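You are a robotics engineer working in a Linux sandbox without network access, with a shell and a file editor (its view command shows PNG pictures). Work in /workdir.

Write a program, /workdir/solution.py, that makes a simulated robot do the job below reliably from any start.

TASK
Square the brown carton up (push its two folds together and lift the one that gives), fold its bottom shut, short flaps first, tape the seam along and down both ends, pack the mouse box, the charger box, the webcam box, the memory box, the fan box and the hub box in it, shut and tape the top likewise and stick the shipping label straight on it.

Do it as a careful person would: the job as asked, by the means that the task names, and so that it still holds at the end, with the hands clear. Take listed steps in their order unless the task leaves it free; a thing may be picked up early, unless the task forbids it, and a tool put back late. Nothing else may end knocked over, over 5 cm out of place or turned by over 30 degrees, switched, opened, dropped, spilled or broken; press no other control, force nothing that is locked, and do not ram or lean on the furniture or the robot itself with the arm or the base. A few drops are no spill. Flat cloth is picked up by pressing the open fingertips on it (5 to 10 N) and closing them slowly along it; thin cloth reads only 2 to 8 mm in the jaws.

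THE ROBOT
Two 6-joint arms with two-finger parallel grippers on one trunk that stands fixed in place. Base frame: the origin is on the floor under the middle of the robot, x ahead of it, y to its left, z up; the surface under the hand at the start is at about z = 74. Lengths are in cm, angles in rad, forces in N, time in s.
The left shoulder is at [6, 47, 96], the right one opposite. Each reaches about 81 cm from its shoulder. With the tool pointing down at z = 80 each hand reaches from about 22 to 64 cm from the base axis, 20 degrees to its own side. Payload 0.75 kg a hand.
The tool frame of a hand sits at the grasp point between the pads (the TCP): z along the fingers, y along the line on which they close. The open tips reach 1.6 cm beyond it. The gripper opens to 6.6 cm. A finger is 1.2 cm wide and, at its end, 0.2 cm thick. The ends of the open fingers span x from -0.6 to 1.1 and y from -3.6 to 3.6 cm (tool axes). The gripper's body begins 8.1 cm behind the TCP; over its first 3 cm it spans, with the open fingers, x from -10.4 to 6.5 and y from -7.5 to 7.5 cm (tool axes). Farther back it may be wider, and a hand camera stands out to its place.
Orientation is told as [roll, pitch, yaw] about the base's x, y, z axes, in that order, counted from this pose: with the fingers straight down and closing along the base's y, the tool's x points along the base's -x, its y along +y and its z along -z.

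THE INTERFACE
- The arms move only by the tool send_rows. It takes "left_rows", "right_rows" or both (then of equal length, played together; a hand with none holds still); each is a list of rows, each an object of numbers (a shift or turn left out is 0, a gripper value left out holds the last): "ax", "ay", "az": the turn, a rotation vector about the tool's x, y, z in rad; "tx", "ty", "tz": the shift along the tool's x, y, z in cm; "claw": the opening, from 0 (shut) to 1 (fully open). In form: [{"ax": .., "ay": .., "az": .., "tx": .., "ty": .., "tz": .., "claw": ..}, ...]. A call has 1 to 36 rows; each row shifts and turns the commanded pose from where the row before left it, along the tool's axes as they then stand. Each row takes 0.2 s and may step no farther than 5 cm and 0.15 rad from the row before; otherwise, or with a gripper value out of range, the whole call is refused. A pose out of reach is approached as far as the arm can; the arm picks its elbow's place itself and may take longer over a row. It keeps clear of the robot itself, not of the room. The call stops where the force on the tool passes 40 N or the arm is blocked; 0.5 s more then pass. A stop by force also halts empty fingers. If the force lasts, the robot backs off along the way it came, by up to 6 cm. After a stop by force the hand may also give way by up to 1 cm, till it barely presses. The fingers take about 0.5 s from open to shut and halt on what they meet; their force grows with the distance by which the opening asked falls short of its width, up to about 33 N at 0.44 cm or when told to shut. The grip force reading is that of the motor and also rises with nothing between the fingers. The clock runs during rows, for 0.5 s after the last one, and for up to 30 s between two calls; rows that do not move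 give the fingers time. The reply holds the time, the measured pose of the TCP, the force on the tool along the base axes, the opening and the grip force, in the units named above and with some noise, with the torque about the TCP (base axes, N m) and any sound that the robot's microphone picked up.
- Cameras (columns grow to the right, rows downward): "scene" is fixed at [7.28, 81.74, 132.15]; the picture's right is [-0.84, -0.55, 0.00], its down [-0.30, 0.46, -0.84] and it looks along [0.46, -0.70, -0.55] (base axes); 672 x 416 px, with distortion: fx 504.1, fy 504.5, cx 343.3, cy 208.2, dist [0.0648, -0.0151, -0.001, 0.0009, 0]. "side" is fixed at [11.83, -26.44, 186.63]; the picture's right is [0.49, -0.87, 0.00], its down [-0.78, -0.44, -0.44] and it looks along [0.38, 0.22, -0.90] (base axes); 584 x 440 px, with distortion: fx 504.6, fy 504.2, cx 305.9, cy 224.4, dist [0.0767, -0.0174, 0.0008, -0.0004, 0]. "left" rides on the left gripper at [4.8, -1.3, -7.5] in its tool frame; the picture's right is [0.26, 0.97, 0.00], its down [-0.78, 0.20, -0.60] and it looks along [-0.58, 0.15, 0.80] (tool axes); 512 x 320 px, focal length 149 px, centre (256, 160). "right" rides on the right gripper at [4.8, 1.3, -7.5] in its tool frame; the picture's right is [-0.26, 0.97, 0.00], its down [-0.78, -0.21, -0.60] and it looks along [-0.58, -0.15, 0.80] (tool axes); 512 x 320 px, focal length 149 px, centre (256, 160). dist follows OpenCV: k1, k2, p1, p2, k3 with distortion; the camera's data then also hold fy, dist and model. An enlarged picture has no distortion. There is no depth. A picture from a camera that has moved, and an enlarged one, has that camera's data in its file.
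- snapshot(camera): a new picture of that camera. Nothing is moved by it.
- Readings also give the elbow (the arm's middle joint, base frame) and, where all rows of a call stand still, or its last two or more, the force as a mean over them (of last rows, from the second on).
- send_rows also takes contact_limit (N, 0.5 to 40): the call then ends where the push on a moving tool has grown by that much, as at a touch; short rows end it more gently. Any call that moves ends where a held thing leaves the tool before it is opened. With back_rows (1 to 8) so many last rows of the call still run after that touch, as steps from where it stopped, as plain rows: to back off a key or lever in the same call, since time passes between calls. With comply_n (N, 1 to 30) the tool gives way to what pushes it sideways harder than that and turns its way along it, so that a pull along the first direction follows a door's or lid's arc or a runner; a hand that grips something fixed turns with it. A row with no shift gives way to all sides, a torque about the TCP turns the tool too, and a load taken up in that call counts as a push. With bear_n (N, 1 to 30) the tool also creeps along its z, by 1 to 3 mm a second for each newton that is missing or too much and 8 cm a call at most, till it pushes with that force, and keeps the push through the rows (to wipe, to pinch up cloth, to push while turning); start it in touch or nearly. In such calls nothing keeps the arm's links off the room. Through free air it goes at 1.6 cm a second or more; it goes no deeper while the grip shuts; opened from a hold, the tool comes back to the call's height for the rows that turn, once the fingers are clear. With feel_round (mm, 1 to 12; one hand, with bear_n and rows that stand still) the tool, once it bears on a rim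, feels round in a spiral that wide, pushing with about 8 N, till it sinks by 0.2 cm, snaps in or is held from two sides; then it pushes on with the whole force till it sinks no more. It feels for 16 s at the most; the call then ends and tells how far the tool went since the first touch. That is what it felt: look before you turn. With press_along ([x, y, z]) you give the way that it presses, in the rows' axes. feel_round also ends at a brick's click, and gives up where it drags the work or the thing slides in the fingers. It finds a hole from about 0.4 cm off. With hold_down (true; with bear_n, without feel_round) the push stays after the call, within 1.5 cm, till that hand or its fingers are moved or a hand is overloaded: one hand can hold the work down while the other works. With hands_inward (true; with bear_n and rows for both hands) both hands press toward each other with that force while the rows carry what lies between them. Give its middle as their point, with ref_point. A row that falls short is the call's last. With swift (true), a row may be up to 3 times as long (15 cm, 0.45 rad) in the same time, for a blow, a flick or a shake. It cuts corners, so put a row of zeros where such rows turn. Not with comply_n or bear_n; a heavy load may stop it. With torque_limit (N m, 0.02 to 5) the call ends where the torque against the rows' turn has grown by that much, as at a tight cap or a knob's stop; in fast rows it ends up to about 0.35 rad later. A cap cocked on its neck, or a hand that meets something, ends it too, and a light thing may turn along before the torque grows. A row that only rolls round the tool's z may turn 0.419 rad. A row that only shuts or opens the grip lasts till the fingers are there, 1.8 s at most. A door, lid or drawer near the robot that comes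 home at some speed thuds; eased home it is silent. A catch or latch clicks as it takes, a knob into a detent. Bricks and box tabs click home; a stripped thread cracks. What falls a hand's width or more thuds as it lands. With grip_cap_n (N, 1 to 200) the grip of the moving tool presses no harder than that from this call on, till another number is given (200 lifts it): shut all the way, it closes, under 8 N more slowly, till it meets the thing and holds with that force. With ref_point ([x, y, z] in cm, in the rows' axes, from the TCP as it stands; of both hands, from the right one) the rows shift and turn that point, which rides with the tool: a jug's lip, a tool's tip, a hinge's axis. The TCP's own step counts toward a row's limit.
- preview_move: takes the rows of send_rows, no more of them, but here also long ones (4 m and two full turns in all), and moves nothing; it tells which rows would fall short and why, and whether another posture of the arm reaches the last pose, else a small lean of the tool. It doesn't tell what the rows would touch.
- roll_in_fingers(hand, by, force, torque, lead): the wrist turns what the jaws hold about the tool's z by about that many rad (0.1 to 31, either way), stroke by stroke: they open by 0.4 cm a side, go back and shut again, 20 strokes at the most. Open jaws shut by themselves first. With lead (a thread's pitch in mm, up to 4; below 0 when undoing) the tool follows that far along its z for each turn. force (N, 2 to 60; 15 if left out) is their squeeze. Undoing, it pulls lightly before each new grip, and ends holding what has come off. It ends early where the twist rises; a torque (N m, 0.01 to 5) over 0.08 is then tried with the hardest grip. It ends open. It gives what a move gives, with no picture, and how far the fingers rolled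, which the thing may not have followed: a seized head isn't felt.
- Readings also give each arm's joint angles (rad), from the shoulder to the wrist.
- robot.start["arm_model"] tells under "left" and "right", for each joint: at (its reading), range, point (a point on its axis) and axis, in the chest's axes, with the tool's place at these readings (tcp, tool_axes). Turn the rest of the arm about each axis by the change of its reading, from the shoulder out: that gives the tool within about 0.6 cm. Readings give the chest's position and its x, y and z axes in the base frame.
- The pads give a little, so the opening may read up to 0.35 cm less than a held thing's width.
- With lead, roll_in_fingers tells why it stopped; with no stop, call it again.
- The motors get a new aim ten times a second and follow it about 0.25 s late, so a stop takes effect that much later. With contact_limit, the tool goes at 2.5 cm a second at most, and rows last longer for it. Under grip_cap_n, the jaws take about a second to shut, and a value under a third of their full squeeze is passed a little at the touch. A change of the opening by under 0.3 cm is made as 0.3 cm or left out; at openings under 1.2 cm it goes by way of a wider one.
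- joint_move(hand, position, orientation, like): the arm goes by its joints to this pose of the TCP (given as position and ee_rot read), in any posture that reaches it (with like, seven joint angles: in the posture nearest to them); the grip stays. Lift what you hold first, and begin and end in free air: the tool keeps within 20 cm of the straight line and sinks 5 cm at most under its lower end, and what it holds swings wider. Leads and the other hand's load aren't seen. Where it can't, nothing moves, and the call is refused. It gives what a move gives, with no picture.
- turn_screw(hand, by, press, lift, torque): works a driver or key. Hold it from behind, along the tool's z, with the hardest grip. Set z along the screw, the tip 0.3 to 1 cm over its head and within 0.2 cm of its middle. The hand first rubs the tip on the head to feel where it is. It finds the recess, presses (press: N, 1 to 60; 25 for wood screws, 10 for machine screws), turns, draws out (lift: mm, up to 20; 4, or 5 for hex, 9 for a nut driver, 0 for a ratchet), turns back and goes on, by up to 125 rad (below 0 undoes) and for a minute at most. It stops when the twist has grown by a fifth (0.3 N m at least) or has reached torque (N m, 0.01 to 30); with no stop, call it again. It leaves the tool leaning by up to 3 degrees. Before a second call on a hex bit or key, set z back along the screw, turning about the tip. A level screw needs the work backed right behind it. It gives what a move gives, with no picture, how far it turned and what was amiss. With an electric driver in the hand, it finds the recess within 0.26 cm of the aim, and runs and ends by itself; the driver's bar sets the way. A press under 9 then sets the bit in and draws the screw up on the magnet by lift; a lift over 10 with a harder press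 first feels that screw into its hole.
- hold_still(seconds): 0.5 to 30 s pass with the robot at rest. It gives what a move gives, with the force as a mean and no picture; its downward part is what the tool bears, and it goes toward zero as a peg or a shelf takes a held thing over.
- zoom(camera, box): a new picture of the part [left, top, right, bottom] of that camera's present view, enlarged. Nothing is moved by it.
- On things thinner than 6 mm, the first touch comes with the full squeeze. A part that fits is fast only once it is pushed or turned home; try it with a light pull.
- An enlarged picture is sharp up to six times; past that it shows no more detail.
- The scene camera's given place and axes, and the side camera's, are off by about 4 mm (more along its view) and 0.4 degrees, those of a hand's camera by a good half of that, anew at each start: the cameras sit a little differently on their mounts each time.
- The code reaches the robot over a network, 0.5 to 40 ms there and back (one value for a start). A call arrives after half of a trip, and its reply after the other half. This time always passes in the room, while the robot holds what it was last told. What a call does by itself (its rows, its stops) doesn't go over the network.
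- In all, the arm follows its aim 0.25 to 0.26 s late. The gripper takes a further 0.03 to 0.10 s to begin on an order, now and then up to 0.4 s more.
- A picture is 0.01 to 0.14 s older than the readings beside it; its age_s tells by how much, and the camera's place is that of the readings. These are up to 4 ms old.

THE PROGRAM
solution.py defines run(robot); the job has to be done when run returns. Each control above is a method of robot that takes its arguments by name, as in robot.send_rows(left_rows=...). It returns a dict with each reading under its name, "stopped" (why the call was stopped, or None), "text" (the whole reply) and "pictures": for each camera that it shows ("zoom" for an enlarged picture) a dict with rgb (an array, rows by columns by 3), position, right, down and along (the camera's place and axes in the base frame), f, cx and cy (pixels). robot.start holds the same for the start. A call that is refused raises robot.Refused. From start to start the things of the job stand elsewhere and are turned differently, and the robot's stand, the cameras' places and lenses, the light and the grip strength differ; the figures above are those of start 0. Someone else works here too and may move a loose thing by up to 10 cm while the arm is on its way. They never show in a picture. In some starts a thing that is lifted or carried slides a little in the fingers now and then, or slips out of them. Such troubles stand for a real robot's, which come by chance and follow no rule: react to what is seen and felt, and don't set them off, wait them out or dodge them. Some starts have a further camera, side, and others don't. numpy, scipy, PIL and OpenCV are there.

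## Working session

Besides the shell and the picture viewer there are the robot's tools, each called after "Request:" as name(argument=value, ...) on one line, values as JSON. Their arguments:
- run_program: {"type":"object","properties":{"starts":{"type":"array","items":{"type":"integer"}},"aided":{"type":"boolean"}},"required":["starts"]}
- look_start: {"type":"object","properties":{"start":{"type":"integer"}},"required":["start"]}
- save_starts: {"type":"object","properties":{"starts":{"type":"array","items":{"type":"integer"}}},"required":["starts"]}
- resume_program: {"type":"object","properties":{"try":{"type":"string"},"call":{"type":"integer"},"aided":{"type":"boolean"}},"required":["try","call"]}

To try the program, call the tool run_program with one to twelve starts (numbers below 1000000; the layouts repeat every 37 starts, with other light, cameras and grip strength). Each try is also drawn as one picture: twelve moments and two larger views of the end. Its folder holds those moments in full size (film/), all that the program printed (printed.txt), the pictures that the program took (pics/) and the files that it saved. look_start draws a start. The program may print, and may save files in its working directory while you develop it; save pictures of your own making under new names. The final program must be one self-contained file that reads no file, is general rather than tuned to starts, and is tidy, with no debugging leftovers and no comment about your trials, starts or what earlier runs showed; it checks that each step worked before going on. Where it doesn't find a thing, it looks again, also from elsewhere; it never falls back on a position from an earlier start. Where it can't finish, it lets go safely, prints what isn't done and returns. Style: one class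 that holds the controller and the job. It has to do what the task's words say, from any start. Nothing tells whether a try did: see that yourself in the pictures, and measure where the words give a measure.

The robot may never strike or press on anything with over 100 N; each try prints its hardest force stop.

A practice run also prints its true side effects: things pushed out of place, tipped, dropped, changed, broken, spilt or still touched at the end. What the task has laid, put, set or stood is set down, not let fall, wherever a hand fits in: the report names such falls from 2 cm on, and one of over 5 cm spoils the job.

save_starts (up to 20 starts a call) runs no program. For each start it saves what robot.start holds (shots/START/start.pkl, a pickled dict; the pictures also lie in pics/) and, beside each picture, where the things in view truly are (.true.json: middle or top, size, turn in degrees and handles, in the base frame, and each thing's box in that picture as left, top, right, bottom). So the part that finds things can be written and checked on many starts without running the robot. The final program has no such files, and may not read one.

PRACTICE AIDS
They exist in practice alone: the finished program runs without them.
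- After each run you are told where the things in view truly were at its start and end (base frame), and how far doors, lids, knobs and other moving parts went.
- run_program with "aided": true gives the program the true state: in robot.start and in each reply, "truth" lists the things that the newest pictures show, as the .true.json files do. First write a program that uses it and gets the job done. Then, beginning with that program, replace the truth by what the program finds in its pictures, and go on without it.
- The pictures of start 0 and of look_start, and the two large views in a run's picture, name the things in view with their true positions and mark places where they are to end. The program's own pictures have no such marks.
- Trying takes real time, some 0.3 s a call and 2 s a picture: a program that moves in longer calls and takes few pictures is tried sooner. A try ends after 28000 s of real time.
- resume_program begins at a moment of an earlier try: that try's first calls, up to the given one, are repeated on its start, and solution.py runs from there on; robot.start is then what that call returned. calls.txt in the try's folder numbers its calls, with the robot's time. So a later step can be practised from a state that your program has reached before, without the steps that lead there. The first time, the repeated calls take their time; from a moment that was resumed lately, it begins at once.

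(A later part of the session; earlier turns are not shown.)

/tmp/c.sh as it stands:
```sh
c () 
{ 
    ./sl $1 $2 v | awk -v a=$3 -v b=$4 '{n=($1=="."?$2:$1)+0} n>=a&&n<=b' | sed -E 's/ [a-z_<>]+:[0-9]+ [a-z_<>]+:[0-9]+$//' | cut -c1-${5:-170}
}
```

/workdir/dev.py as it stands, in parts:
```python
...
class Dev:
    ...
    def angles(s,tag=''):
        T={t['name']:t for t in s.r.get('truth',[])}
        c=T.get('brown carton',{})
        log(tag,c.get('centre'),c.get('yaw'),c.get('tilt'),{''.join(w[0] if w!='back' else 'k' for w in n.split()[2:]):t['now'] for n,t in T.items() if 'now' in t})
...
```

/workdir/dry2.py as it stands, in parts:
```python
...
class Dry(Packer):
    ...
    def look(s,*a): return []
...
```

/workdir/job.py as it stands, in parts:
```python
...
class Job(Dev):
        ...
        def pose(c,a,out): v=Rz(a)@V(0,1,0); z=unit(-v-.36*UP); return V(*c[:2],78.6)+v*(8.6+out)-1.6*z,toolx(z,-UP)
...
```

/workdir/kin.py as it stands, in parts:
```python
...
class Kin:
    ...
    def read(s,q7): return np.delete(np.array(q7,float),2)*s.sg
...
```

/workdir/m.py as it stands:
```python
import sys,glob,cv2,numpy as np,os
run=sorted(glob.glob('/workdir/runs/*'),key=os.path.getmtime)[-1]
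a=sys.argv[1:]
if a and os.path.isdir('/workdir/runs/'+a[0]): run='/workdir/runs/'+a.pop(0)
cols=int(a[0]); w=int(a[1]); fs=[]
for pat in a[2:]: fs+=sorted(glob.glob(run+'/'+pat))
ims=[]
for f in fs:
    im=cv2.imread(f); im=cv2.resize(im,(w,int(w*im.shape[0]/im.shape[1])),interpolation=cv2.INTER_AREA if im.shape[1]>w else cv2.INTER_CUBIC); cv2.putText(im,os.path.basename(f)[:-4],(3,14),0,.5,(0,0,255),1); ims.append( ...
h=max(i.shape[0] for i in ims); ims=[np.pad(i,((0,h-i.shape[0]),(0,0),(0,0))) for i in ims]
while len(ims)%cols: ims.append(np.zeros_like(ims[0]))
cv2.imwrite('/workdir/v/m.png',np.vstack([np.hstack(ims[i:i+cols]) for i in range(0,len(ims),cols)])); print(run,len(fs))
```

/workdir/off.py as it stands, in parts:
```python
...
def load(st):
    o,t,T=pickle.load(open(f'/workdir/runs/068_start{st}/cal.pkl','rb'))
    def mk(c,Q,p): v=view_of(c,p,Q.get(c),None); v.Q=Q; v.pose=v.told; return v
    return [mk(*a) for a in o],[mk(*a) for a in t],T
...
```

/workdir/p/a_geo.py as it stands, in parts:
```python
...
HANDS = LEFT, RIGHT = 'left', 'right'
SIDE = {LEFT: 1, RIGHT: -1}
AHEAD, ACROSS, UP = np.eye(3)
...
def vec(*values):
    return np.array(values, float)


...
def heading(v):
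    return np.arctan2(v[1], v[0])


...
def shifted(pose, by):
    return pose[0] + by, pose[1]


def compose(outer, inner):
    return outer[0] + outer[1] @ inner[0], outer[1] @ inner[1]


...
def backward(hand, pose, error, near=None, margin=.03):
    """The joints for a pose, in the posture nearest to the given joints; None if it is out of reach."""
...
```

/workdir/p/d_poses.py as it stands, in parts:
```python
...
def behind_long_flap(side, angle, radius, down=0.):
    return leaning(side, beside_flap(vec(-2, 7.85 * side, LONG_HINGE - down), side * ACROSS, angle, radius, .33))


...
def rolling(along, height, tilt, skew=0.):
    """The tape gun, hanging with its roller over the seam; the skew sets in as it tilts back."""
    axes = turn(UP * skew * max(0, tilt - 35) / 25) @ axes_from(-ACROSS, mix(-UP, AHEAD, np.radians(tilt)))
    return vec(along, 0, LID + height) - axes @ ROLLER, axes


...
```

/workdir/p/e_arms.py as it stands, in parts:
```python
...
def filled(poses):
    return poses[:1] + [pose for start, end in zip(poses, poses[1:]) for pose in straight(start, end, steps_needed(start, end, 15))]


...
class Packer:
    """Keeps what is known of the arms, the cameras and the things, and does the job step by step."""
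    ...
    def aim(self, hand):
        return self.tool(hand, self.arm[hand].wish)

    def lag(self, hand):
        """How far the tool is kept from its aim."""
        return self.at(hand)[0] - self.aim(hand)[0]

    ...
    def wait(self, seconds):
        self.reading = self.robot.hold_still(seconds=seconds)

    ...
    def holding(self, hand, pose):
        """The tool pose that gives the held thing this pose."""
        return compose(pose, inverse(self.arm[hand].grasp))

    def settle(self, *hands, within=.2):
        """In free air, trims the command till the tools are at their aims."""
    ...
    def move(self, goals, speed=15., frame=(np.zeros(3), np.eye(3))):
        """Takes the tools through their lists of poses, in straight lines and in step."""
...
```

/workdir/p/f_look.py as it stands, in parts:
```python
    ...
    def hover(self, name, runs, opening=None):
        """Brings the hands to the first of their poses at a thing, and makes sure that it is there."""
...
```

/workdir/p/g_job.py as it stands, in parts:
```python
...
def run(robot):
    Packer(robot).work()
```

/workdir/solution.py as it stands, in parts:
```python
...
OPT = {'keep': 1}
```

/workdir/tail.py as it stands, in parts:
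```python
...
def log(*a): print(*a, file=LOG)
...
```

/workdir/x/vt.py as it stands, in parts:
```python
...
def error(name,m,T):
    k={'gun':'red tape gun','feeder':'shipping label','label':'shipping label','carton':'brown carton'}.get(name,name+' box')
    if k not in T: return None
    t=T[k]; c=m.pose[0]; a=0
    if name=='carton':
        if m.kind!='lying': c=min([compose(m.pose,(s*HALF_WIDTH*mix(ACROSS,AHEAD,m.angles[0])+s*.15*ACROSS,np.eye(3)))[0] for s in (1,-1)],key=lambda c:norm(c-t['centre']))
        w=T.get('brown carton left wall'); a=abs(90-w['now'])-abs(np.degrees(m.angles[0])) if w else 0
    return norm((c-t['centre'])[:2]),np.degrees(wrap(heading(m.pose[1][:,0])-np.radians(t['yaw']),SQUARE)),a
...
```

```bash
cd /workdir && cat > x/j1.py <<'E'
def T(tag):
    c=s.things['carton'].pose[0]; Packer.look(s,c+6*UP,16); t=s.robot.T; g=lambda k:t.get('brown carton '+k,{}).get('now',np.nan)
    log('J',tag,'wall %.1f short %.1f %.1f long %.1f %.1f'%(g('left wall'),g('left bottom flap'),g('right bottom flap'),g('back bottom flap'),g('front bottom flap')),t['brown carton']['centre'],t['brown carton']['yaw'],np.round(s.reading['left_force']),np.round(s.reading['right_force']))
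runs = {hand: [shifted(behind_long_flap(side, 0, 5), vec(0, out * side, rise)) for out, rise in ((4, 8), (1.5, 0))]+[behind_long_flap(side,a,5) for a in (5,45,90)] for hand, side in SIDE.items()}
frame = s.hover('carton', runs, 0)
s.move({hand: run[1:2] for hand, run in runs.items()}, 10, frame); s.settle(*HANDS); T('start')
for angle in 5,15,22,30,37,45,52:
    s.move({LEFT:[behind_long_flap(1, angle, 5 + angle / 90, angle / 120)],RIGHT:[behind_long_flap(-1, angle, 5 - angle / 200, angle / 50)]},5.5,frame); T(angle)
s.move({hand:[behind_long_flap(side,a,5) for a in (30,5,-15)] for hand,side in SIDE.items()},5.5,frame); T('back')
raise SystemExit
E
./build run=088_start20 from=5 pre=j1 v=0
```

```text
resume 088_start20 call 255
```

Request:
resume_program(try="088_start20", call=255, aided=true)

```text
start 20: the program ran to its end; ended at 446 s after 33 calls; force stops 0; side effects: none; picture: runs/089_start20/film.png
truly, at the start (base frame, cm): brown carton middle [44.6, 18.7, 74.2], turned -95.0 degrees; mouse box middle [31.9, 41.3, 75.9], turned -144.0 degrees; brown carton inside top [40.2, 19.1, 82.3], turned -95.0 degrees; charger box middle [34.3, 55.1, 75.7], turned -114.0 degrees; webcam box middle [65.0, 35.7, 76.3], turned 151.0 degrees; memory box middle [52.9, 51.4, 75.0], turned -70.0 degrees; fan box middle [48.2, 37.6, 75.2], turned 77.0 degrees; hub box middle [63.6, 14.7, 75.2], turned -59.0 degrees; shipping label middle [47.0, -41.0, 81.5], turned -63.0 degrees; brown carton back bottom flap middle [34.1, 3.6, 75.1], turned to 0.0 degrees (shut 90.0, open 0.0); brown carton back wall middle [43.2, 2.8, 75.1], turned to 178.0 degrees (shut 90.0, open 0.0); brown carton front bottom flap middle [35.5, 19.5, 74.2], turned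 to 0.0 degrees (shut 90.0, open 0.0); brown carton left bottom flap middle [36.2, 22.5, 74.8], turned to 0.0 degrees (shut 90.0, open 0.0); brown carton back top flap middle [52.3, 2.0, 75.1], turned to 0.0 degrees (shut 90.0, open 0.0); brown carton left wall middle [44.9, 21.7, 74.8], turned to 2.0 degrees (shut 90.0, open 0.0); brown carton front top flap middle [53.7, 17.9, 74.2], turned to 0.0 degrees (shut 90.0, open 0.0)
truly, at the end (base frame, cm): brown carton middle [36.8, -12.4, 87.1], turned -1.0 degrees; mouse box middle [38.3, 64.4, 75.9], turned -30.0 degrees; brown carton inside top [36.9, -4.3, 91.6], turned -1.0 degrees; charger box middle [34.3, 55.1, 75.7], turned -114.0 degrees; webcam box middle [59.3, 66.0, 76.3], turned 60.0 degrees; memory box middle [52.9, 51.4, 75.0], turned -70.0 degrees; fan box middle [51.7, 60.1, 75.2], turned 180.0 degrees; hub box middle [44.1, 57.3, 75.2], turned -1.0 degrees; shipping label middle [47.0, -41.0, 81.5], turned -63.0 degrees; brown carton back bottom flap middle [37.3, 2.1, 95.9], turned to 25.8 degrees (shut 90.0, open 0.0); brown carton front bottom flap middle [36.8, -11.0, 96.0], turned to 20.6 degrees (shut 90.0, open 0.0); brown carton back wall middle [37.3, 3.9, 87.1], turned to 91.1 degrees (shut 90.0, open 0.0); brown carton left bottom flap middle [29.9, -4.3, 92.1], turned to 85.9 degrees (shut 90.0, open 0.0); brown carton right bottom flap middle [44.2, -4.3, 92.1], turned to 86.1 degrees (shut 90.0, open 0.0); brown carton left wall middle [25.9, -4.1, 87.1], turned to 88.9 degrees (shut 90.0, open 0.0); brown carton right wall middle [48.2, -4.4, 87.1], turned to 88.9 degrees (shut 90.0, open 0.0)
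truly, parts that move: brown carton back bottom flap turns from 90 (shut) to 0 (open) degrees: 0 at the start, -3.1 to 55.4 on the way, 25.8 at the end; brown carton back wall turns from 90 (shut) to 0 (open) degrees: 178 at the start, 45 to 178 on the way, 91.1 at the end; brown carton front bottom flap turns from 90 (shut) to 0 (open) degrees: 0 at the start, -0.1 to 46.5 on the way, 20.6 at the end; brown carton left bottom flap turns from 90 (shut) to 0 (open) degrees: 0 at the start, 0 to 141.9 on the way, 85.9 at the end; brown carton back top flap turns from 90 (shut) to 0 (open) degrees: 0 at the start, -0.6 to 1.6 on the way, 1.6 at the end; brown carton left wall turns from 90 (shut) to 0 (open) degrees: 2 at the start, 2 to 135 on the way, 88.9 at the end; brown carton front top flap turns from 90 (shut) to 0 (open) degrees: 0 at the start, -0.9 to 1.4 on the way, -0.9 at the end; brown carton left top flap turns from 90 (shut) to 0 (open) degrees: 0 at the start, 0 to 0 on the way, 0 at the end
```

```bash
cd /workdir && cat $(ls -td runs/* | head -1)/log.txt | cut -c1-170
```

```text
   261 spot carton tube [37.57 -5.29 87.1 ] yaw -0.2 [ 2. 86. 95.  0.  0.] q0.89 c0.76 moved 0.1 | err [0.35 0.07 0.  ] -0.2 bab=0 baw=92 frb=0 frt=1 leb=86 lew=88 rib=86
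J start wall 87.6 short 85.7 85.7 long 0.3 0.0 [36.9, -13.5, 87.1] 0.0 [ 0. -0.  2.] [1. 0. 2.]
J 5 wall 87.8 short 85.7 85.7 long 5.2 5.1 [37.0, -13.5, 87.1] 0.0 [-4.  7. -0.] [-5. -6.  1.]
J 15 wall 88.2 short 85.8 85.9 long 13.1 12.5 [37.0, -13.4, 87.1] 0.0 [-4. 11.  2.] [ -5. -10.   2.]
J 22 wall 88.6 short 85.9 86.2 long 22.0 15.3 [37.1, -13.1, 87.1] 0.0 [-3. 11.  2.] [ -5. -12.   3.]
J 30 wall 89.0 short 85.8 86.8 long 34.9 18.2 [37.2, -12.6, 87.1] -1.0 [-4. 12.  2.] [ -4. -13.   4.]
J 37 wall 89.2 short 85.8 87.2 long 42.4 26.0 [37.2, -12.6, 87.1] -1.0 [-5. 12.  2.] [ -4. -14.   4.]
J 45 wall 89.2 short 86.6 87.7 long 49.8 36.1 [37.2, -12.6, 87.1] -1.0 [-3. 10.  3.] [ -4. -11.   6.]
J 52 wall 89.3 short 87.4 88.0 long 55.4 46.5 [37.2, -12.6, 87.1] -1.0 [-3. 11.  3.] [ -4. -11.   6.]
J back wall 88.9 short 85.9 86.1 long 25.8 20.6 [36.8, -12.4, 87.1] -1.0 [ 4. -5. -1.] [ 5.  3. -2.]
stopped as asked
END call 288 t 446 real 170
```

```bash
cd /workdir && cat > x/j2.py <<'E'
def T(tag):
    c=s.things['carton'].pose[0]; Packer.look(s,c+6*UP,16); t=s.robot.T; g=lambda k:t.get('brown carton '+k,{}).get('now',np.nan)
    log('J',tag,'wall %.1f short %.1f %.1f long %.1f %.1f'%(g('left wall'),g('left bottom flap'),g('right bottom flap'),g('back bottom flap'),g('front bottom flap')),t['brown carton']['centre'],t['brown carton']['yaw'],np.round(s.reading['left_force']),np.round(s.reading['right_force']))
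runs = {hand: [shifted(behind_long_flap(side, 0, 5), vec(0, out * side, rise)) for out, rise in ((4, 8), (1.5, 0))]+[behind_long_flap(side,a,5) for a in (5,45,90)] for hand, side in SIDE.items()}
frame = s.hover('carton', runs, 0)
s.move({hand: run[1:2] for hand, run in runs.items()}, 10, frame); s.settle(*HANDS); T('start')
def go(angles,v):
    s.move({LEFT:[behind_long_flap(1, angle, 5 + angle / 90, angle / 120) for angle in angles],RIGHT:[behind_long_flap(-1, angle, 5 - angle / 200, angle / 50) for angle in angles]},v,frame); T((angles[-1],v))
def back():
    s.move({hand:[behind_long_flap(side,a,5) for a in (15,5,-15)] for hand,side in SIDE.items()},8,frame); T('back')
go((5,15,30),5.5); back(); go((5,15,30),5.5); s.wait(4); T('wait'); go((45,),1); back()
raise SystemExit
E
./build run=088_start20 from=5 pre=j2 v=0
```

```text
resume 088_start20 call 255
```

Request:
resume_program(try="088_start20", call=255, aided=true)

```text
start 20: the program ran to its end; ended at 452 s after 28 calls; force stops 0; side effects: none; picture: runs/090_start20/film.png
truly, at the start (base frame, cm): brown carton middle [44.6, 18.7, 74.2], turned -95.0 degrees; mouse box middle [31.9, 41.3, 75.9], turned -144.0 degrees; brown carton inside top [40.2, 19.1, 82.3], turned -95.0 degrees; charger box middle [34.3, 55.1, 75.7], turned -114.0 degrees; webcam box middle [65.0, 35.7, 76.3], turned 151.0 degrees; memory box middle [52.9, 51.4, 75.0], turned -70.0 degrees; fan box middle [48.2, 37.6, 75.2], turned 77.0 degrees; hub box middle [63.6, 14.7, 75.2], turned -59.0 degrees; shipping label middle [47.0, -41.0, 81.5], turned -63.0 degrees; brown carton back bottom flap middle [34.1, 3.6, 75.1], turned to 0.0 degrees (shut 90.0, open 0.0); brown carton back wall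 middle [43.2, 2.8, 75.1], turned to 178.0 degrees (shut 90.0, open 0.0); brown carton front bottom flap middle [35.5, 19.5, 74.2], turned to 0.0 degrees (shut 90.0, open 0.0); brown carton left bottom flap middle [36.2, 22.5, 74.8], turned to 0.0 degrees (shut 90.0, open 0.0); brown carton back top flap middle [52.3, 2.0, 75.1], turned to 0.0 degrees (shut 90.0, open 0.0); brown carton left wall middle [44.9, 21.7, 74.8], turned to 2.0 degrees (shut 90.0, open 0.0); brown carton front top flap middle [53.7, 17.9, 74.2], turned to 0.0 degrees (shut 90.0, open 0.0)
truly, at the end (base frame, cm): brown carton middle [37.0, -10.4, 87.1], turned 0.0 degrees; mouse box middle [38.3, 64.4, 75.9], turned -30.0 degrees; brown carton inside top [37.0, -2.2, 91.6], turned 0.0 degrees; charger box middle [34.3, 55.1, 75.7], turned -114.0 degrees; webcam box middle [59.3, 66.0, 76.3], turned 60.0 degrees; memory box middle [52.9, 51.4, 75.0], turned -70.0 degrees; fan box middle [51.7, 60.1, 75.2], turned 180.0 degrees; hub box middle [44.1, 57.3, 75.2], turned -1.0 degrees; shipping label middle [47.0, -41.0, 81.5], turned -63.0 degrees; brown carton back bottom flap middle [37.3, 4.1, 95.8], turned to 27.9 degrees (shut 90.0, open 0.0); brown carton front bottom flap middle [37.0, -10.2, 96.3], turned to 2.7 degrees (shut 90.0, open 0.0); brown carton back wall middle [37.3, 6.0, 87.1], turned to 90.8 degrees (shut 90.0, open 0.0); brown carton left bottom flap middle [30.0, -2.2, 92.1], turned to 85.9 degrees (shut 90.0, open 0.0); brown carton right bottom flap middle [44.2, -2.2, 92.1], turned to 85.8 degrees (shut 90.0, open 0.0); brown carton left wall middle [25.9, -2.1, 87.1], turned to 89.2 degrees (shut 90.0, open 0.0); brown carton right wall middle [48.3, -2.3, 87.1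], turned to 89.2 degrees (shut 90.0, open 0.0)
truly, parts that move: brown carton back bottom flap turns from 90 (shut) to 0 (open) degrees: 0 at the start, 0 to 59.6 on the way, 27.9 at the end; brown carton back wall turns from 90 (shut) to 0 (open) degrees: 178 at the start, 90 to 178 on the way, 90.8 at the end; brown carton front bottom flap turns from 90 (shut) to 0 (open) degrees: 0 at the start, 0 to 15.1 on the way, 2.7 at the end; brown carton left bottom flap turns from 90 (shut) to 0 (open) degrees: 0 at the start, 0 to 87.4 on the way, 85.9 at the end; brown carton back top flap turns from 90 (shut) to 0 (open) degrees: 0 at the start, 0 to 0 on the way, 0 at the end; brown carton left wall turns from 90 (shut) to 0 (open) degrees: 2 at the start, 2 to 90 on the way, 89.2 at the end; brown carton front top flap turns from 90 (shut) to 0 (open) degrees: 0 at the start, 0 to 1.1 on the way, 1.1 at the end; brown carton right bottom flap turns from 90 (shut) to 0 (open) degrees: 85.7 at the start, 85.7 to 88.3 on the way, 85.8 at the end
```

```bash
cd /workdir && grep "^J" $(ls -td runs/* | head -1)/log.txt | cut -c1-170
```

```text
J start wall 87.6 short 85.7 85.7 long 0.3 0.0 [36.9, -13.5, 87.1] 0.0 [1. 1. 3.] [1. 0. 2.]
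J (30, 5.5) wall 89.1 short 85.8 87.0 long 37.2 15.1 [37.2, -12.5, 87.1] -1.0 [-4. 13. -0.] [ -4. -14.   4.]
J back wall 90.0 short 85.7 85.8 long 15.5 2.0 [37.2, -12.7, 87.1] 0.0 [ 5. -4. -2.] [ 5.  3. -1.]
J (30, 5.5) wall 89.7 short 85.8 86.3 long 38.6 13.2 [37.1, -12.3, 87.1] -1.0 [-5. 13.  1.] [ -4. -12.   4.]
J wait wall 89.7 short 85.9 86.5 long 39.7 13.6 [37.1, -12.2, 87.1] -1.0 [-2. 10.  1.] [ -3. -11.   3.]
J (45, 1) wall 89.1 short 87.4 88.3 long 59.6 9.4 [37.1, -10.5, 87.1] 0.0 [-2. 10.  3.] [ -4. -10.   2.]
J back wall 89.2 short 85.9 85.8 long 27.9 2.7 [37.0, -10.4, 87.1] 0.0 [ 4. -5. -1.] [ 4.  3. -2.]
```

```bash
cd /workdir && cat > x/j3.py <<'E'
def T(tag):
    c=s.things['carton'].pose[0]; Packer.look(s,c+6*UP,16); t=s.robot.T; g=lambda k:t.get('brown carton '+k,{}).get('now',np.nan)
    log('J',tag,'wall %.1f short %.1f %.1f long %.1f %.1f'%(g('left wall'),g('left bottom flap'),g('right bottom flap'),g('back bottom flap'),g('front bottom flap')),t['brown carton']['centre'],t['brown carton']['yaw'],t['brown carton'].get('tilt'),np.round(s.reading['left_force']),np.round(s.reading['right_force']),s.lag(LEFT).round(1),s.lag(RIGHT).round(1))
RL,RR=OPT['rl']/10,OPT['rr']/10
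R={LEFT:RL,RIGHT:RR}
runs = {hand: [shifted(behind_long_flap(side, 0, R[hand]), vec(0, out * side, rise)) for out, rise in ((4, 8), (1.5, 0))]+[behind_long_flap(side,a,5) for a in (5,45,90)] for hand, side in SIDE.items()}
frame = s.hover('carton', runs, 0)
s.move({hand: run[1:2] for hand, run in runs.items()}, 10, frame); s.settle(*HANDS); T('start')
def go(angles,v):
    s.move({h:[behind_long_flap(SIDE[h], angle, R[h]) for angle in angles] for h in HANDS},v,frame); T((angles[-1],v))
def back():
    s.move({hand:[behind_long_flap(side,a,R[hand]) for a in (15,5,-15)] for hand,side in SIDE.items()},8,frame); T('back')
go((5,15,25),4); go((35,),4); go((45,),4); go((55,),4); back()
raise SystemExit
E
./build run=088_start20 from=5 pre=j3 v=0 rl=62 rr=68
```

```text
resume 088_start20 call 255
```

Request:
resume_program(try="088_start20", call=255, aided=true)

```text
start 20: the program ran to its end; ended at 445 s after 24 calls; force stops 0; side effects: none; picture: runs/091_start20/film.png
truly, at the start (base frame, cm): brown carton middle [44.6, 18.7, 74.2], turned -95.0 degrees; mouse box middle [31.9, 41.3, 75.9], turned -144.0 degrees; brown carton inside top [40.2, 19.1, 82.3], turned -95.0 degrees; charger box middle [34.3, 55.1, 75.7], turned -114.0 degrees; webcam box middle [65.0, 35.7, 76.3], turned 151.0 degrees; memory box middle [52.9, 51.4, 75.0], turned -70.0 degrees; fan box middle [48.2, 37.6, 75.2], turned 77.0 degrees; hub box middle [63.6, 14.7, 75.2], turned -59.0 degrees; shipping label middle [47.0, -41.0, 81.5], turned -63.0 degrees; brown carton back bottom flap middle [34.1, 3.6, 75.1], turned to 0.0 degrees (shut 90.0, open 0.0); brown carton back wall middle [43.2, 2.8, 75.1], turned to 178.0 degrees (shut 90.0, open 0.0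); brown carton front bottom flap middle [35.5, 19.5, 74.2], turned to 0.0 degrees (shut 90.0, open 0.0); brown carton left bottom flap middle [36.2, 22.5, 74.8], turned to 0.0 degrees (shut 90.0, open 0.0); brown carton back top flap middle [52.3, 2.0, 75.1], turned to 0.0 degrees (shut 90.0, open 0.0); brown carton left wall middle [44.9, 21.7, 74.8], turned to 2.0 degrees (shut 90.0, open 0.0); brown carton front top flap middle [53.7, 17.9, 74.2], turned to 0.0 degrees (shut 90.0, open 0.0)
truly, at the end (base frame, cm): brown carton middle [37.0, -13.5, 87.1], turned -1.0 degrees; mouse box middle [38.3, 64.4, 75.9], turned -30.0 degrees; brown carton inside top [37.2, -5.4, 91.6], turned -1.0 degrees; charger box middle [34.3, 55.1, 75.7], turned -114.0 degrees; webcam box middle [59.3, 66.0, 76.3], turned 60.0 degrees; memory box middle [52.9, 51.4, 75.0], turned -70.0 degrees; fan box middle [51.7, 60.1, 75.2], turned 180.0 degrees; hub box middle [44.1, 57.3, 75.2], turned -1.0 degrees; shipping label middle [47.0, -41.0, 81.5], turned -63.0 degrees; brown carton back bottom flap middle [37.5, 1.3, 96.0], turned to 21.9 degrees (shut 90.0, open 0.0); brown carton front bottom flap middle [37.1, -11.9, 95.9], turned to 24.1 degrees (shut 90.0, open 0.0); brown carton back wall middle [37.5, 2.8, 87.1], turned to 90.9 degrees (shut 90.0, open 0.0); brown carton left bottom flap middle [30.2, -5.3, 92.1], turned to 85.9 degrees (shut 90.0, open 0.0); brown carton right bottom flap middle [44.4, -5.4, 92.1], turned to 85.8 degrees (shut 90.0, open 0.0); brown carton left wall middle [26.1, -5.2, 87.1], turned to 89.1 degrees (shut 90.0, open 0.0); brown carton right wall middle [48.5, -5.5, 87.1], turned to 89.1 degrees (shut 90.0, open 0.0)
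truly, parts that move: brown carton back bottom flap turns from 90 (shut) to 0 (open) degrees: 0 at the start, 0 to 49.3 on the way, 21.9 at the end; brown carton back wall turns from 90 (shut) to 0 (open) degrees: 178 at the start, 90.8 to 178 on the way, 90.9 at the end; brown carton front bottom flap turns from 90 (shut) to 0 (open) degrees: 0 at the start, 0 to 53.4 on the way, 24.1 at the end; brown carton left bottom flap turns from 90 (shut) to 0 (open) degrees: 0 at the start, 0 to 87.9 on the way, 85.9 at the end; brown carton back top flap turns from 90 (shut) to 0 (open) degrees: 0 at the start, 0 to 0 on the way, 0 at the end; brown carton left wall turns from 90 (shut) to 0 (open) degrees: 2 at the start, 2 to 89.2 on the way, 89.1 at the end; brown carton front top flap turns from 90 (shut) to 0 (open) degrees: 0 at the start, 0 to 0 on the way, 0 at the end; brown carton right bottom flap turns from 90 (shut) to 0 (open) degrees: 85.7 at the start, 85.7 to 87.7 on the way, 85.8 at the end
```

```bash
cd /workdir && grep "^J" $(ls -td runs/* | head -1)/log.txt | cut -c1-190
```

```text
J start wall 87.6 short 85.7 85.7 long 0.3 0.0 [36.9, -13.5, 87.1] 0.0 90 [-2.  1.  2.] [ 1. -1.  3.] [ 0. -0.  0.] [0.  0.  0.2]
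J (25, 4) wall 88.6 short 86.3 86.1 long 21.8 23.1 [37.0, -13.5, 87.1] -1.0 90 [-3. 10.  3.] [-4. -9.  2.] [0.4 0.3 0.4] [ 0.2 -0.4  0.2]
J (35, 4) wall 89.0 short 86.8 86.5 long 31.1 33.3 [37.1, -13.6, 87.1] -1.0 90 [-4.  9.  3.] [-3. -9.  3.] [0.3 0.2 0.5] [ 0.3 -0.3  0.2]
J (45, 4) wall 89.2 short 87.3 87.1 long 40.2 43.3 [37.1, -13.6, 87.1] -1.0 90 [-3.  9.  2.] [-3. -9.  3.] [0.3 0.2 0.6] [ 0.4 -0.4  0.2]
J (55, 4) wall 89.2 short 87.9 87.7 long 49.3 53.4 [37.1, -13.6, 87.1] -1.0 90 [-4. 10.  4.] [ -3. -10.   3.] [0.3 0.2 0.6] [ 0.4 -0.3  0.2]
J back wall 89.1 short 85.9 85.8 long 21.9 24.1 [37.0, -13.5, 87.1] -1.0 90 [ 4. -4. -1.] [ 6.  4. -2.] [ 0.  -0.1 -0. ] [ 0.  -0.1 -0.2]
```

```bash
cd /workdir && . /tmp/c.sh; c 088_start22 1 118 140 200; c 088_start22 2 170 190 220; python3 m.py 088_start22 1 1300 f0129_webcam.jpg >/dev/null; ls runs/088_start22/f012* runs/088_start22/f013*; grep -n "def forward" -A32 p/a_geo.py | head -5
```

```text
 120 spot hub hub [56.36 51.4 75.2] yaw 62.8 q0.99 c0.55 moved 0.4 | err [0.06 -0.1 0.] -0.2 tilt 0 | set_box_down:1344
 . 121 t192 l [62. 10.4 85.] lag[-0.2 0.1 0.2] F[-5. 5. 1.] w6.60 travel:1051
 124 spot webcam webcam [64.74 10.65 76.3] yaw 15.9 q1.00 c0.77 moved 0.0 | err [-0.06 -0.15 0.] -0.1 tilt 0 | hover:1155
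 . 125 t193 l [61.9 10.7 80.3] lag[-0.3 0.3 -0.6] F[-10. 7. 1.] w6.60 close_in:1164
 . 126 t194 l [62.3 10.2 80.8] lag[0.1 -0.1 0.] F[-9. 6. 1.] w6.60 settle:948
 129 spot webcam webcam [64.76 10.67 76.3] yaw 15.9 q1.00 c0.75 moved 0.0 | err [-0.04 -0.13 0.] -0.1 tilt 0 | close_in:1166
 . 130 t196 l [62.3 10.3 78.2] lag[0.1 -0. 0.3] F[2. -2. 3.] w6.60 take_box:1314
 . 131 t197 l [62.4 10.3 78.1] lag[0.2 -0. 0.3] F[2. -5. 8.] w5.39 grip:920
 . 132 t199 l [62.3 10.3 77.9] lag[0.1 -0. 0.1] F[1. -1. 0.] w6.59 grip:920
 . 133 t200 l [59.9 10.8 82.] lag[-0. -0.1 -0.2] F[10. -7. -2.] w6.59 back_off:1915
 . 134 t203 l [57.6 11.5 90.5] lag[-0.1 -0. -0.2] F[8. -6. 0.] w6.59 back_off:1915
 . 135 t204 r [28. -53.8 106.7] lag[-0.4 0.1 0.1] F[1. 0. -0.] w6.60 grip:920
 . 136 t206 r [28.3 -54.2 111.6] lag[-0.2 -0.2 -0.] F[-4. 1. -4.] w6.60 back_off:1915
 . 137 t208 r [28.5 -54.2 120.5] lag[-0.1 -0.1 -0.] F[-3. 2. -6.] w6.60 back_off:1915
 . 138 t212 l [28.8 53.8 106.6] lag[0.1 0. -0.] F[5. 0. 2.] w6.59 travel:1051
 . 139 t214 r [28.2 -53.7 106.6] lag[-0.2 0.2 0.] F[4. -1. 3.] w6.60 travel:1051
 . 170 t250 l [45. 10.9 76.8] lag[0.3 -0.3 0.8] F[-6. 5. 8.] w2.97 r [41.2 -12.6 77.] lag[0.7 0.1 1.] F[7. 3. 4.] w3.02 drag_carton:1445
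 . 171 t252 l [44.7 11.1 81.3] lag[0.1 0. -0.4] F[-1. -0. -3.] w2.98 r [40.5 -12.6 81.7] lag[-0. 0.1 -0.] F[-1. -0. -4.] w3.00 drag_carton:1446
 175 spot carton lying [44.9 8.8 74.] yaw -100.7 [88. 0. -1. -1. 0.] q0.70 c0.76 moved 0.6 | err [0. -0.2 -0.2] -0.7 baw=178 frb=0 frt=0 leb=0 let=0 lew=2 rib=0 rit=0 riw=2 | drag_carton:1448 break_open:1453 sq
 . 176 t257 l [47.3 21.5 82.5] lag[-0. -0.1 -0.] F[6. -4. -2.] w6.58 travel:1051
 . 177 t262 r [39.4 -20. 82.5] lag[-0. 0. 0.1] F[5. 4. -4.] w6.60 travel:1051
 181 spot carton lying [44.94 8.82 74.] yaw -100.6 [88. 0. -1. -1. 0.] q0.72 c0.62 moved 0.0 | err [0.04 -0.18 -0.2] -0.6 bab=0 bat=0 baw=178 leb=0 let=0 lew=2 rib=0 rit=0 riw=2 | hover:1155 break_open:1454 squ
 . 182 t264 l [47.3 21.8 76.4] lag[-0.1 0.1 -0.1] F[2. -2. 2.] w6.58 r [39.7 -20.1 76.5] lag[0.2 -0.1 0.2] F[-4. -2. 3.] w6.60
 . 183 t266 r [39.6 -19.8 76.4] lag[0.1 0.2 -0.] F[-2. -2. 2.] w6.60 settle:948
 . 184 t266 l [47.3 21.7 76.5] lag[-0. 0. -0.] F[0. 0. -1.] w6.58 r [39.5 -20. 76.3] lag[-0.1 -0. -0.1] F[4. 4. -3.] w6.60 settle:948
 . 185 t269 l [47.6 21.1 75.8] lag[0. 0. 0.] F[2. -0. 2.] w6.60 r [40.5 -18.3 76.] lag[0. 0. 0.] F[-1. -2. 6.] w6.60
 . 186 t270 l [47.8 21. 76.] lag[0.2 -0.1 0.2] F[-4. 2. -1.] w6.58 grip:920
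 . 187 t272 l [48.1 22.7 81.4] lag[0.3 -0.1 0.8] F[5. -3. -2.] w6.58 back_off:1915
 . 188 t274 l [48.3 24.4 90.1] lag[0.2 0. 0.8] F[-2. 0. -3.] w6.58 back_off:1915
 . 189 t275 r [40.5 -18.1 76.1] lag[0.1 0.2 0.1] F[-2. -2. 1.] w6.60 grip:920
 . 190 t277 r [40.1 -20.8 80.8] lag[0.2 0. 0.5] F[4. 2. -4.] w6.60 back_off:1915
runs/088_start22/f0120_hub.jpg
runs/088_start22/f0120_hub.pkl
runs/088_start22/f0124_webcam.jpg
runs/088_start22/f0124_webcam.pkl
runs/088_start22/f0129_webcam.jpg
runs/088_start22/f0129_webcam.pkl
177:def forward(hand, joints, error=NO_ERROR):
178-    """The tool's pose, the places of elbow and wrist, and the joints' axes."""
179-    q = joints + error[:6]
180-    base = turn(error[9:12]) @ turn(UP * q[0])
181-    shoulder = SHOULDER[hand] + error[6:9]ls: cannot access 'runs/088_start22/f013*': No such file or directory
```

```bash
cd /workdir && for d in runs/088_*; do echo $d; grep -E "break_open:14(58|60) " $d/log.txt | sed -E 's/ +/ /g; s/\[ /[/g; s/ \]/]/g; s/w6\.[0-9]+//g' | cut -c1-130; done; grep -n "at_fold(1, -12.3" solution.py runs/088_start22/solution.py | cut -c1-80; sed -n 150,248p p/a_geo.py
```

```text
runs/088_start10
 . 165 t237 l [47.1 29.2 75.8] lag[0.3 0.9 -0.1] F[-6. 12. 11.]  r [40.2 -10. 75.8] lag[0.2 -0.1 0.1] F[-7. -11. 8.]  break_open:1
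 . 166 t240 r [41.1 -9.4 78.9] lag[0.6 -1.9 -1.5] F[0. -19. -1.]  break_open:1460 square_up:1490
runs/088_start12
 . 169 t251 l [47.8 30. 75.8] lag[0.3 0.8 -0.] F[1. 10. 9.]  r [40. -9.2 75.9] lag[0.3 -0.5 0.3] F[-8. -17. 12.]  break_open:1458 
 . 170 t255 r [40.7 -8.2 79.] lag[0.5 -1.9 -1.4] F[2. -21. 0.]  break_open:1460 square_up:1490
runs/088_start14
 . 266 t450 l [47.4 21.8 75.8] lag[0.3 0.6 -0.] F[-6. 9. 6.]  r [40.2 -17.4 75.9] lag[0.5 -0.6 0.2] F[-5. -12. 9.]  break_open:145
 . 267 t454 r [40.5 -16.3 79.3] lag[0.4 -1.9 -1.] F[0. -20. 0.]  break_open:1460 square_up:1490
runs/088_start17
 . 197 t276 l [48.1 21. 75.8] lag[0.5 0.7 -0.] F[-6. 10. 11.]  r [39.8 -17.9 75.9] lag[0.1 -0.3 0.3] F[-6. -8. 8.]  break_open:145
 . 198 t279 r [40.4 -17.2 79.1] lag[0.2 -1.9 -1.2] F[1. -19. -0.]  break_open:1460 square_up:1490
runs/088_start18
runs/088_start20
 . 163 t240 l [47.2 31.9 75.9] lag[0.2 1. 0.] F[-7. 12. 13.]  r [40. -7.2 76.1] lag[0.2 -0.1 0.4] F[-5. -9. 8.]  break_open:1458 s
 . 164 t243 r [40.7 -6.6 78.8] lag[0.6 -1.9 -1.6] F[2. -16. -2.]  break_open:1460 square_up:1490
runs/088_start21
 . 168 t235 l [47.1 29.7 75.9] lag[0.2 0.6 0.1] F[-4. 9. 2.]  r [40.5 -9.5 75.9] lag[0.4 -0.5 0.2] F[-6. -12. 8.]  break_open:1458
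 . 169 t239 r [40.8 -8.1 79.3] lag[0.3 -1.5 -1.1] F[3. -12. -1.]  break_open:1460 square_up:1490
runs/088_start22
 . 185 t269 l [47.6 21.1 75.8] lag[0. 0. 0.] F[2. -0. 2.]  r [40.5 -18.3 76.] lag[0. 0. 0.] F[-1. -2. 6.]  break_open:1458 square_
 . 208 t309 l [47.9 22. 75.8] lag[0.6 0.8 -0.] F[-6. 11. 6.]  r [40.9 -17.2 75.9] lag[0.7 -0.5 0.3] F[-6. -14. 14.]  break_open:14
 . 209 t312 r [41. -16.1 79.2] lag[0.4 -1.8 -1.1] F[1. -17. 0.]  break_open:1460 square_up:1490
solution.py:1458:        self.move({LEFT: [at_fold(1, -12.3, .3, .35), at_fold(1
runs/088_start22/solution.py:1458:        self.move({LEFT: [at_fold(1, -12.3, .3
def crossed(eye, points, solids, reach=1.):
    return crossings(eye, points, solids, reach).any(0)


def lattice(solids, step):
    """Points all through the solids."""
    points = []
    for solid in solids:
        steps = [np.linspace(-half, half, int(np.ceil(2 * half / step)) + 1) for half in solid[1]]
        points.append(solid[0] + np.array(list(itertools.product(*steps))) @ solid[2:])
    return np.vstack(points)


# ---------------------------------------------------------------- the arms
# Joints are counted as on the right arm. An arm's error holds the offsets of its six joints, the
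# shift and the turn of its base, and the shift and the turn of its camera.

SHOULDER = {hand: vec(6, 47 * SIDE[hand], 96) for hand in HANDS}
MIRROR = {LEFT: vec(-1, 1, 1, -1, 1, -1), RIGHT: np.ones(6)}
UPPER_ARM, ELBOW_OFFSET, FOREARM, WRIST_TO_TOOL = np.hypot(30, 5.955), np.arctan2(5.955, 30), 30., 19.97
LOWEST = vec(-3.054, -1.815, .5, -3.054, -1.8326, -3.054)
HIGHEST = vec(3.054, 1.2217, 3.1067, 3.054, 2.199, 3.054)
FLANGE = np.array([[0., 0, 1], [0, 1, 0], [-1, 0, 0]])
NO_ERROR = np.zeros(18)
PARK = vec(-.3, -.4, 1.95, 0, 1.6, 0)


def forward(hand, joints, error=NO_ERROR):
    """The tool's pose, the places of elbow and wrist, and the joints' axes."""
    q = joints + error[:6]
    base = turn(error[9:12]) @ turn(UP * q[0])
    shoulder = SHOULDER[hand] + error[6:9]
    elbow = shoulder + UPPER_ARM * base @ mix(UP, AHEAD, q[1] + ELBOW_OFFSET)
    forearm = base @ turn(ACROSS * (q[1] + q[2] - np.pi / 2))
    wrist = elbow + FOREARM * forearm[:, 0]
    rolled = forearm @ turn(AHEAD * q[3])
    end = rolled @ turn(ACROSS * q[4]) @ turn(AHEAD * q[5])
    axes = base[:, 2], base[:, 1], base[:, 1], forearm[:, 0], rolled[:, 1], end[:, 0]
    return (wrist + WRIST_TO_TOOL * end[:, 0], end @ FLANGE), elbow, wrist, np.array(axes)


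def backward(hand, pose, error, near=None, margin=.03):
    """The joints for a pose, in the posture nearest to the given joints; None if it is out of reach."""
    base = turn(error[9:12])
    wrist = base.T @ (pose[0] - WRIST_TO_TOOL * pose[1][:, 2] - SHOULDER[hand] - error[6:9])
    span = norm(wrist)
    if not 5 < span < UPPER_ARM + FOREARM - .15:
        return None
    lean = np.arctan2(norm(wrist[:2]), wrist[2])
    upper = lean - np.arccos((UPPER_ARM ** 2 + span ** 2 - FOREARM ** 2) / (2 * UPPER_ARM * span)) - ELBOW_OFFSET
    lower = lean + np.arccos((FOREARM ** 2 + span ** 2 - UPPER_ARM ** 2) / (2 * FOREARM * span))
    end = (base @ turn(UP * heading(wrist)) @ turn(ACROSS * (lower - np.pi / 2))).T @ pose[1] @ FLANGE.T
    roll, pitch = np.arctan2(end[1, 0], -end[2, 0]), np.arccos(np.clip(end[0, 0], -1, 1))
    spin = np.arctan2(end[0, 1], end[0, 2])
    postures = [vec(heading(wrist), upper, lower - upper, *rest) - error[:6]
                for rest in ((roll, pitch, spin), (wrap(roll + np.pi), -pitch, wrap(spin + np.pi)))]
    joints = postures[0]
    if near is not None:
        for posture in postures:
            posture[3::2] = near[3::2] + wrap(posture[3::2] - near[3::2])
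        joints = min(postures, key=lambda posture: np.abs(posture - near).sum())
    return joints if (joints > LOWEST + margin).all() and (joints < HIGHEST - margin).all() else None


def sag_and_friction(hand, joints, load):
    """How far the soft joints hang from their aim, and how far they trail it."""
    (tool, axes), elbow, wrist, spins = forward(hand, joints)
    pivots = np.array([SHOULDER[hand], SHOULDER[hand], elbow, wrist, wrist, wrist])

    def levers(point):
        return (np.cross(UP, point - pivots) * spins).sum(1) / 30

    gripper = levers(wrist + 8 * axes[:, 2])
    weight = gripper[1] + levers(wrist)[1] + .7 * levers(elbow)[1]
    sag = np.radians([0, .2 + .31 * weight, .35, 2.2 * gripper[3], .9 * gripper[4], 0])
    friction = np.radians([.22, .48 + .15 * weight, .48, .27, .3, .22])
    return sag + load * levers(tool) * vec(0, 1, 1, 3, 3, 0) * .0015, friction


HAND_BODY = np.array([block((-3.5, -7.5, -11), (2.5, 7.5, -7.5)), block((-11, -2.2, -14.5), (-5.5, 2.2, -9.7)),
                      block((-6, -3, -23), (3, 3, -11)), block((4, -2.5, -8.7), (6.3, 2.5, -6.6))])
PLATFORM = np.array([block((-30, -62, 80), (18, 62, 83.3))]
                    + [block((-1, 40 * side, 83), (13, 54 * side, 100)) for side in (-1, 1)])


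def finger_solids(opening):
    """The tapering fingers as steps, in the tool's axes."""
    return np.array([block((-.6 - .29 * back, side * opening / 2, TIP - back - 1.1),
                           (.6 + .29 * back, side * (opening / 2 + .25 + .27 * back), TIP - back + .9))
                     for side in (-1, 1) for back in (.9, 2.9, 4.9, 6.9)])


def arm_solids(hand, joints, error, opening):
    pose, elbow, wrist, axes = forward(hand, joints, error)
    links = [block((-4, -4, -4), (4, 4, norm(end - start) + 3), (start, axes_from(end - start, axes[1])))
             for start, end in ((SHOULDER[hand], elbow), (elbow, wrist))]
    return np.vstack([links, placed(np.vstack([HAND_BODY, finger_solids(opening)]), pose)])
```

```bash
cd /workdir && cat > x/e4.py <<'E'
import pickle,sys,glob
exec(''.join(open(f).read() for f in sorted(glob.glob('/workdir/p/[a-g]_*.py'))))
np.set_printoptions(precision=2,suppress=True,linewidth=170)
for f in 'runs/088_start10/e1027.pkl','runs/088_start12/e913.pkl':
    s=Packer.__new__(Packer); vars(s).update(pickle.load(open(f,'rb'))[0])
    fr=s.things['carton'].pose; print(fr[0],np.degrees(heading(fr[1][:,0])), s.arm[RIGHT].wish, s.arm[RIGHT].grasp[0], np.degrees(heading(-s.arm[RIGHT].grasp[1][:,0])))
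    for skew in .05,.19:
      run=filled([s.aim(RIGHT)]+[s.holding(RIGHT,compose(fr,rolling(*st,skew))) for st in ((-16,-2,40),(-17,9,20))]); q=s.arm[RIGHT].wish
      for p in run[::2]:
        q=backward(RIGHT,p,s.error[RIGHT],q,margin=-9); print('  ',p[0],q)
E
./px e4
```

```text
[36.75 -3.09 79.2 ] -1.0695669141165012 [ 1.42  0.15  2.55  2.9   1.1  -0.92] [-6.46  0.17  0.33] 12.761995631151235
   [ 8.21 -4.71 96.95] [ 1.42  0.15  2.55  2.9   1.1  -0.92]
   [ 10.28  -2.6  100.41] [ 1.45  0.06  2.46  3.06  0.9  -0.86]
   [ 12.57  -2.6  105.81] [ 1.36 -0.1   2.38  2.89  0.67 -0.58]
   [ 14.87  -2.6  111.21] [ 1.27 -0.21  2.27  2.6   0.49 -0.16]
   [ 8.21 -4.71 96.95] [ 1.42  0.15  2.55  2.9   1.1  -0.92]
   [ 10.28  -2.89 100.41] [ 1.43  0.05  2.47  3.    0.91 -0.82]
   [ 12.57  -2.78 105.81] [ 1.34 -0.11  2.39  2.84  0.68 -0.54]
   [ 14.87  -2.66 111.21] [ 1.26 -0.21  2.27  2.58  0.5  -0.14]
[36.96 -3.86 79.2 ] -1.668442430190635 [ 1.33  0.13  2.6   2.87  1.19 -0.91] [-6.53  0.34  0.56] 11.315987548732146
   [ 8.54 -5.79 96.75] [ 1.33  0.13  2.6   2.87  1.19 -0.91]
   [ 10.41  -3.25 100.47] [ 1.41  0.    2.5   3.11  0.91 -0.86]
   [ 12.72  -3.27 105.88] [ 1.31 -0.15  2.42  2.91  0.68 -0.54]
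   [ 15.03  -3.3  111.29] [ 1.21 -0.25  2.29  2.57  0.52 -0.07]
   [ 8.54 -5.79 96.75] [ 1.33  0.13  2.6   2.87  1.19 -0.91]
   [ 10.41  -3.54 100.47] [ 1.38 -0.    2.51  3.04  0.92 -0.82]
   [ 12.72  -3.45 105.88] [ 1.29 -0.16  2.42  2.86  0.69 -0.51]
   [ 15.03  -3.36 111.29] [ 1.21 -0.25  2.3   2.55  0.53 -0.05]
```

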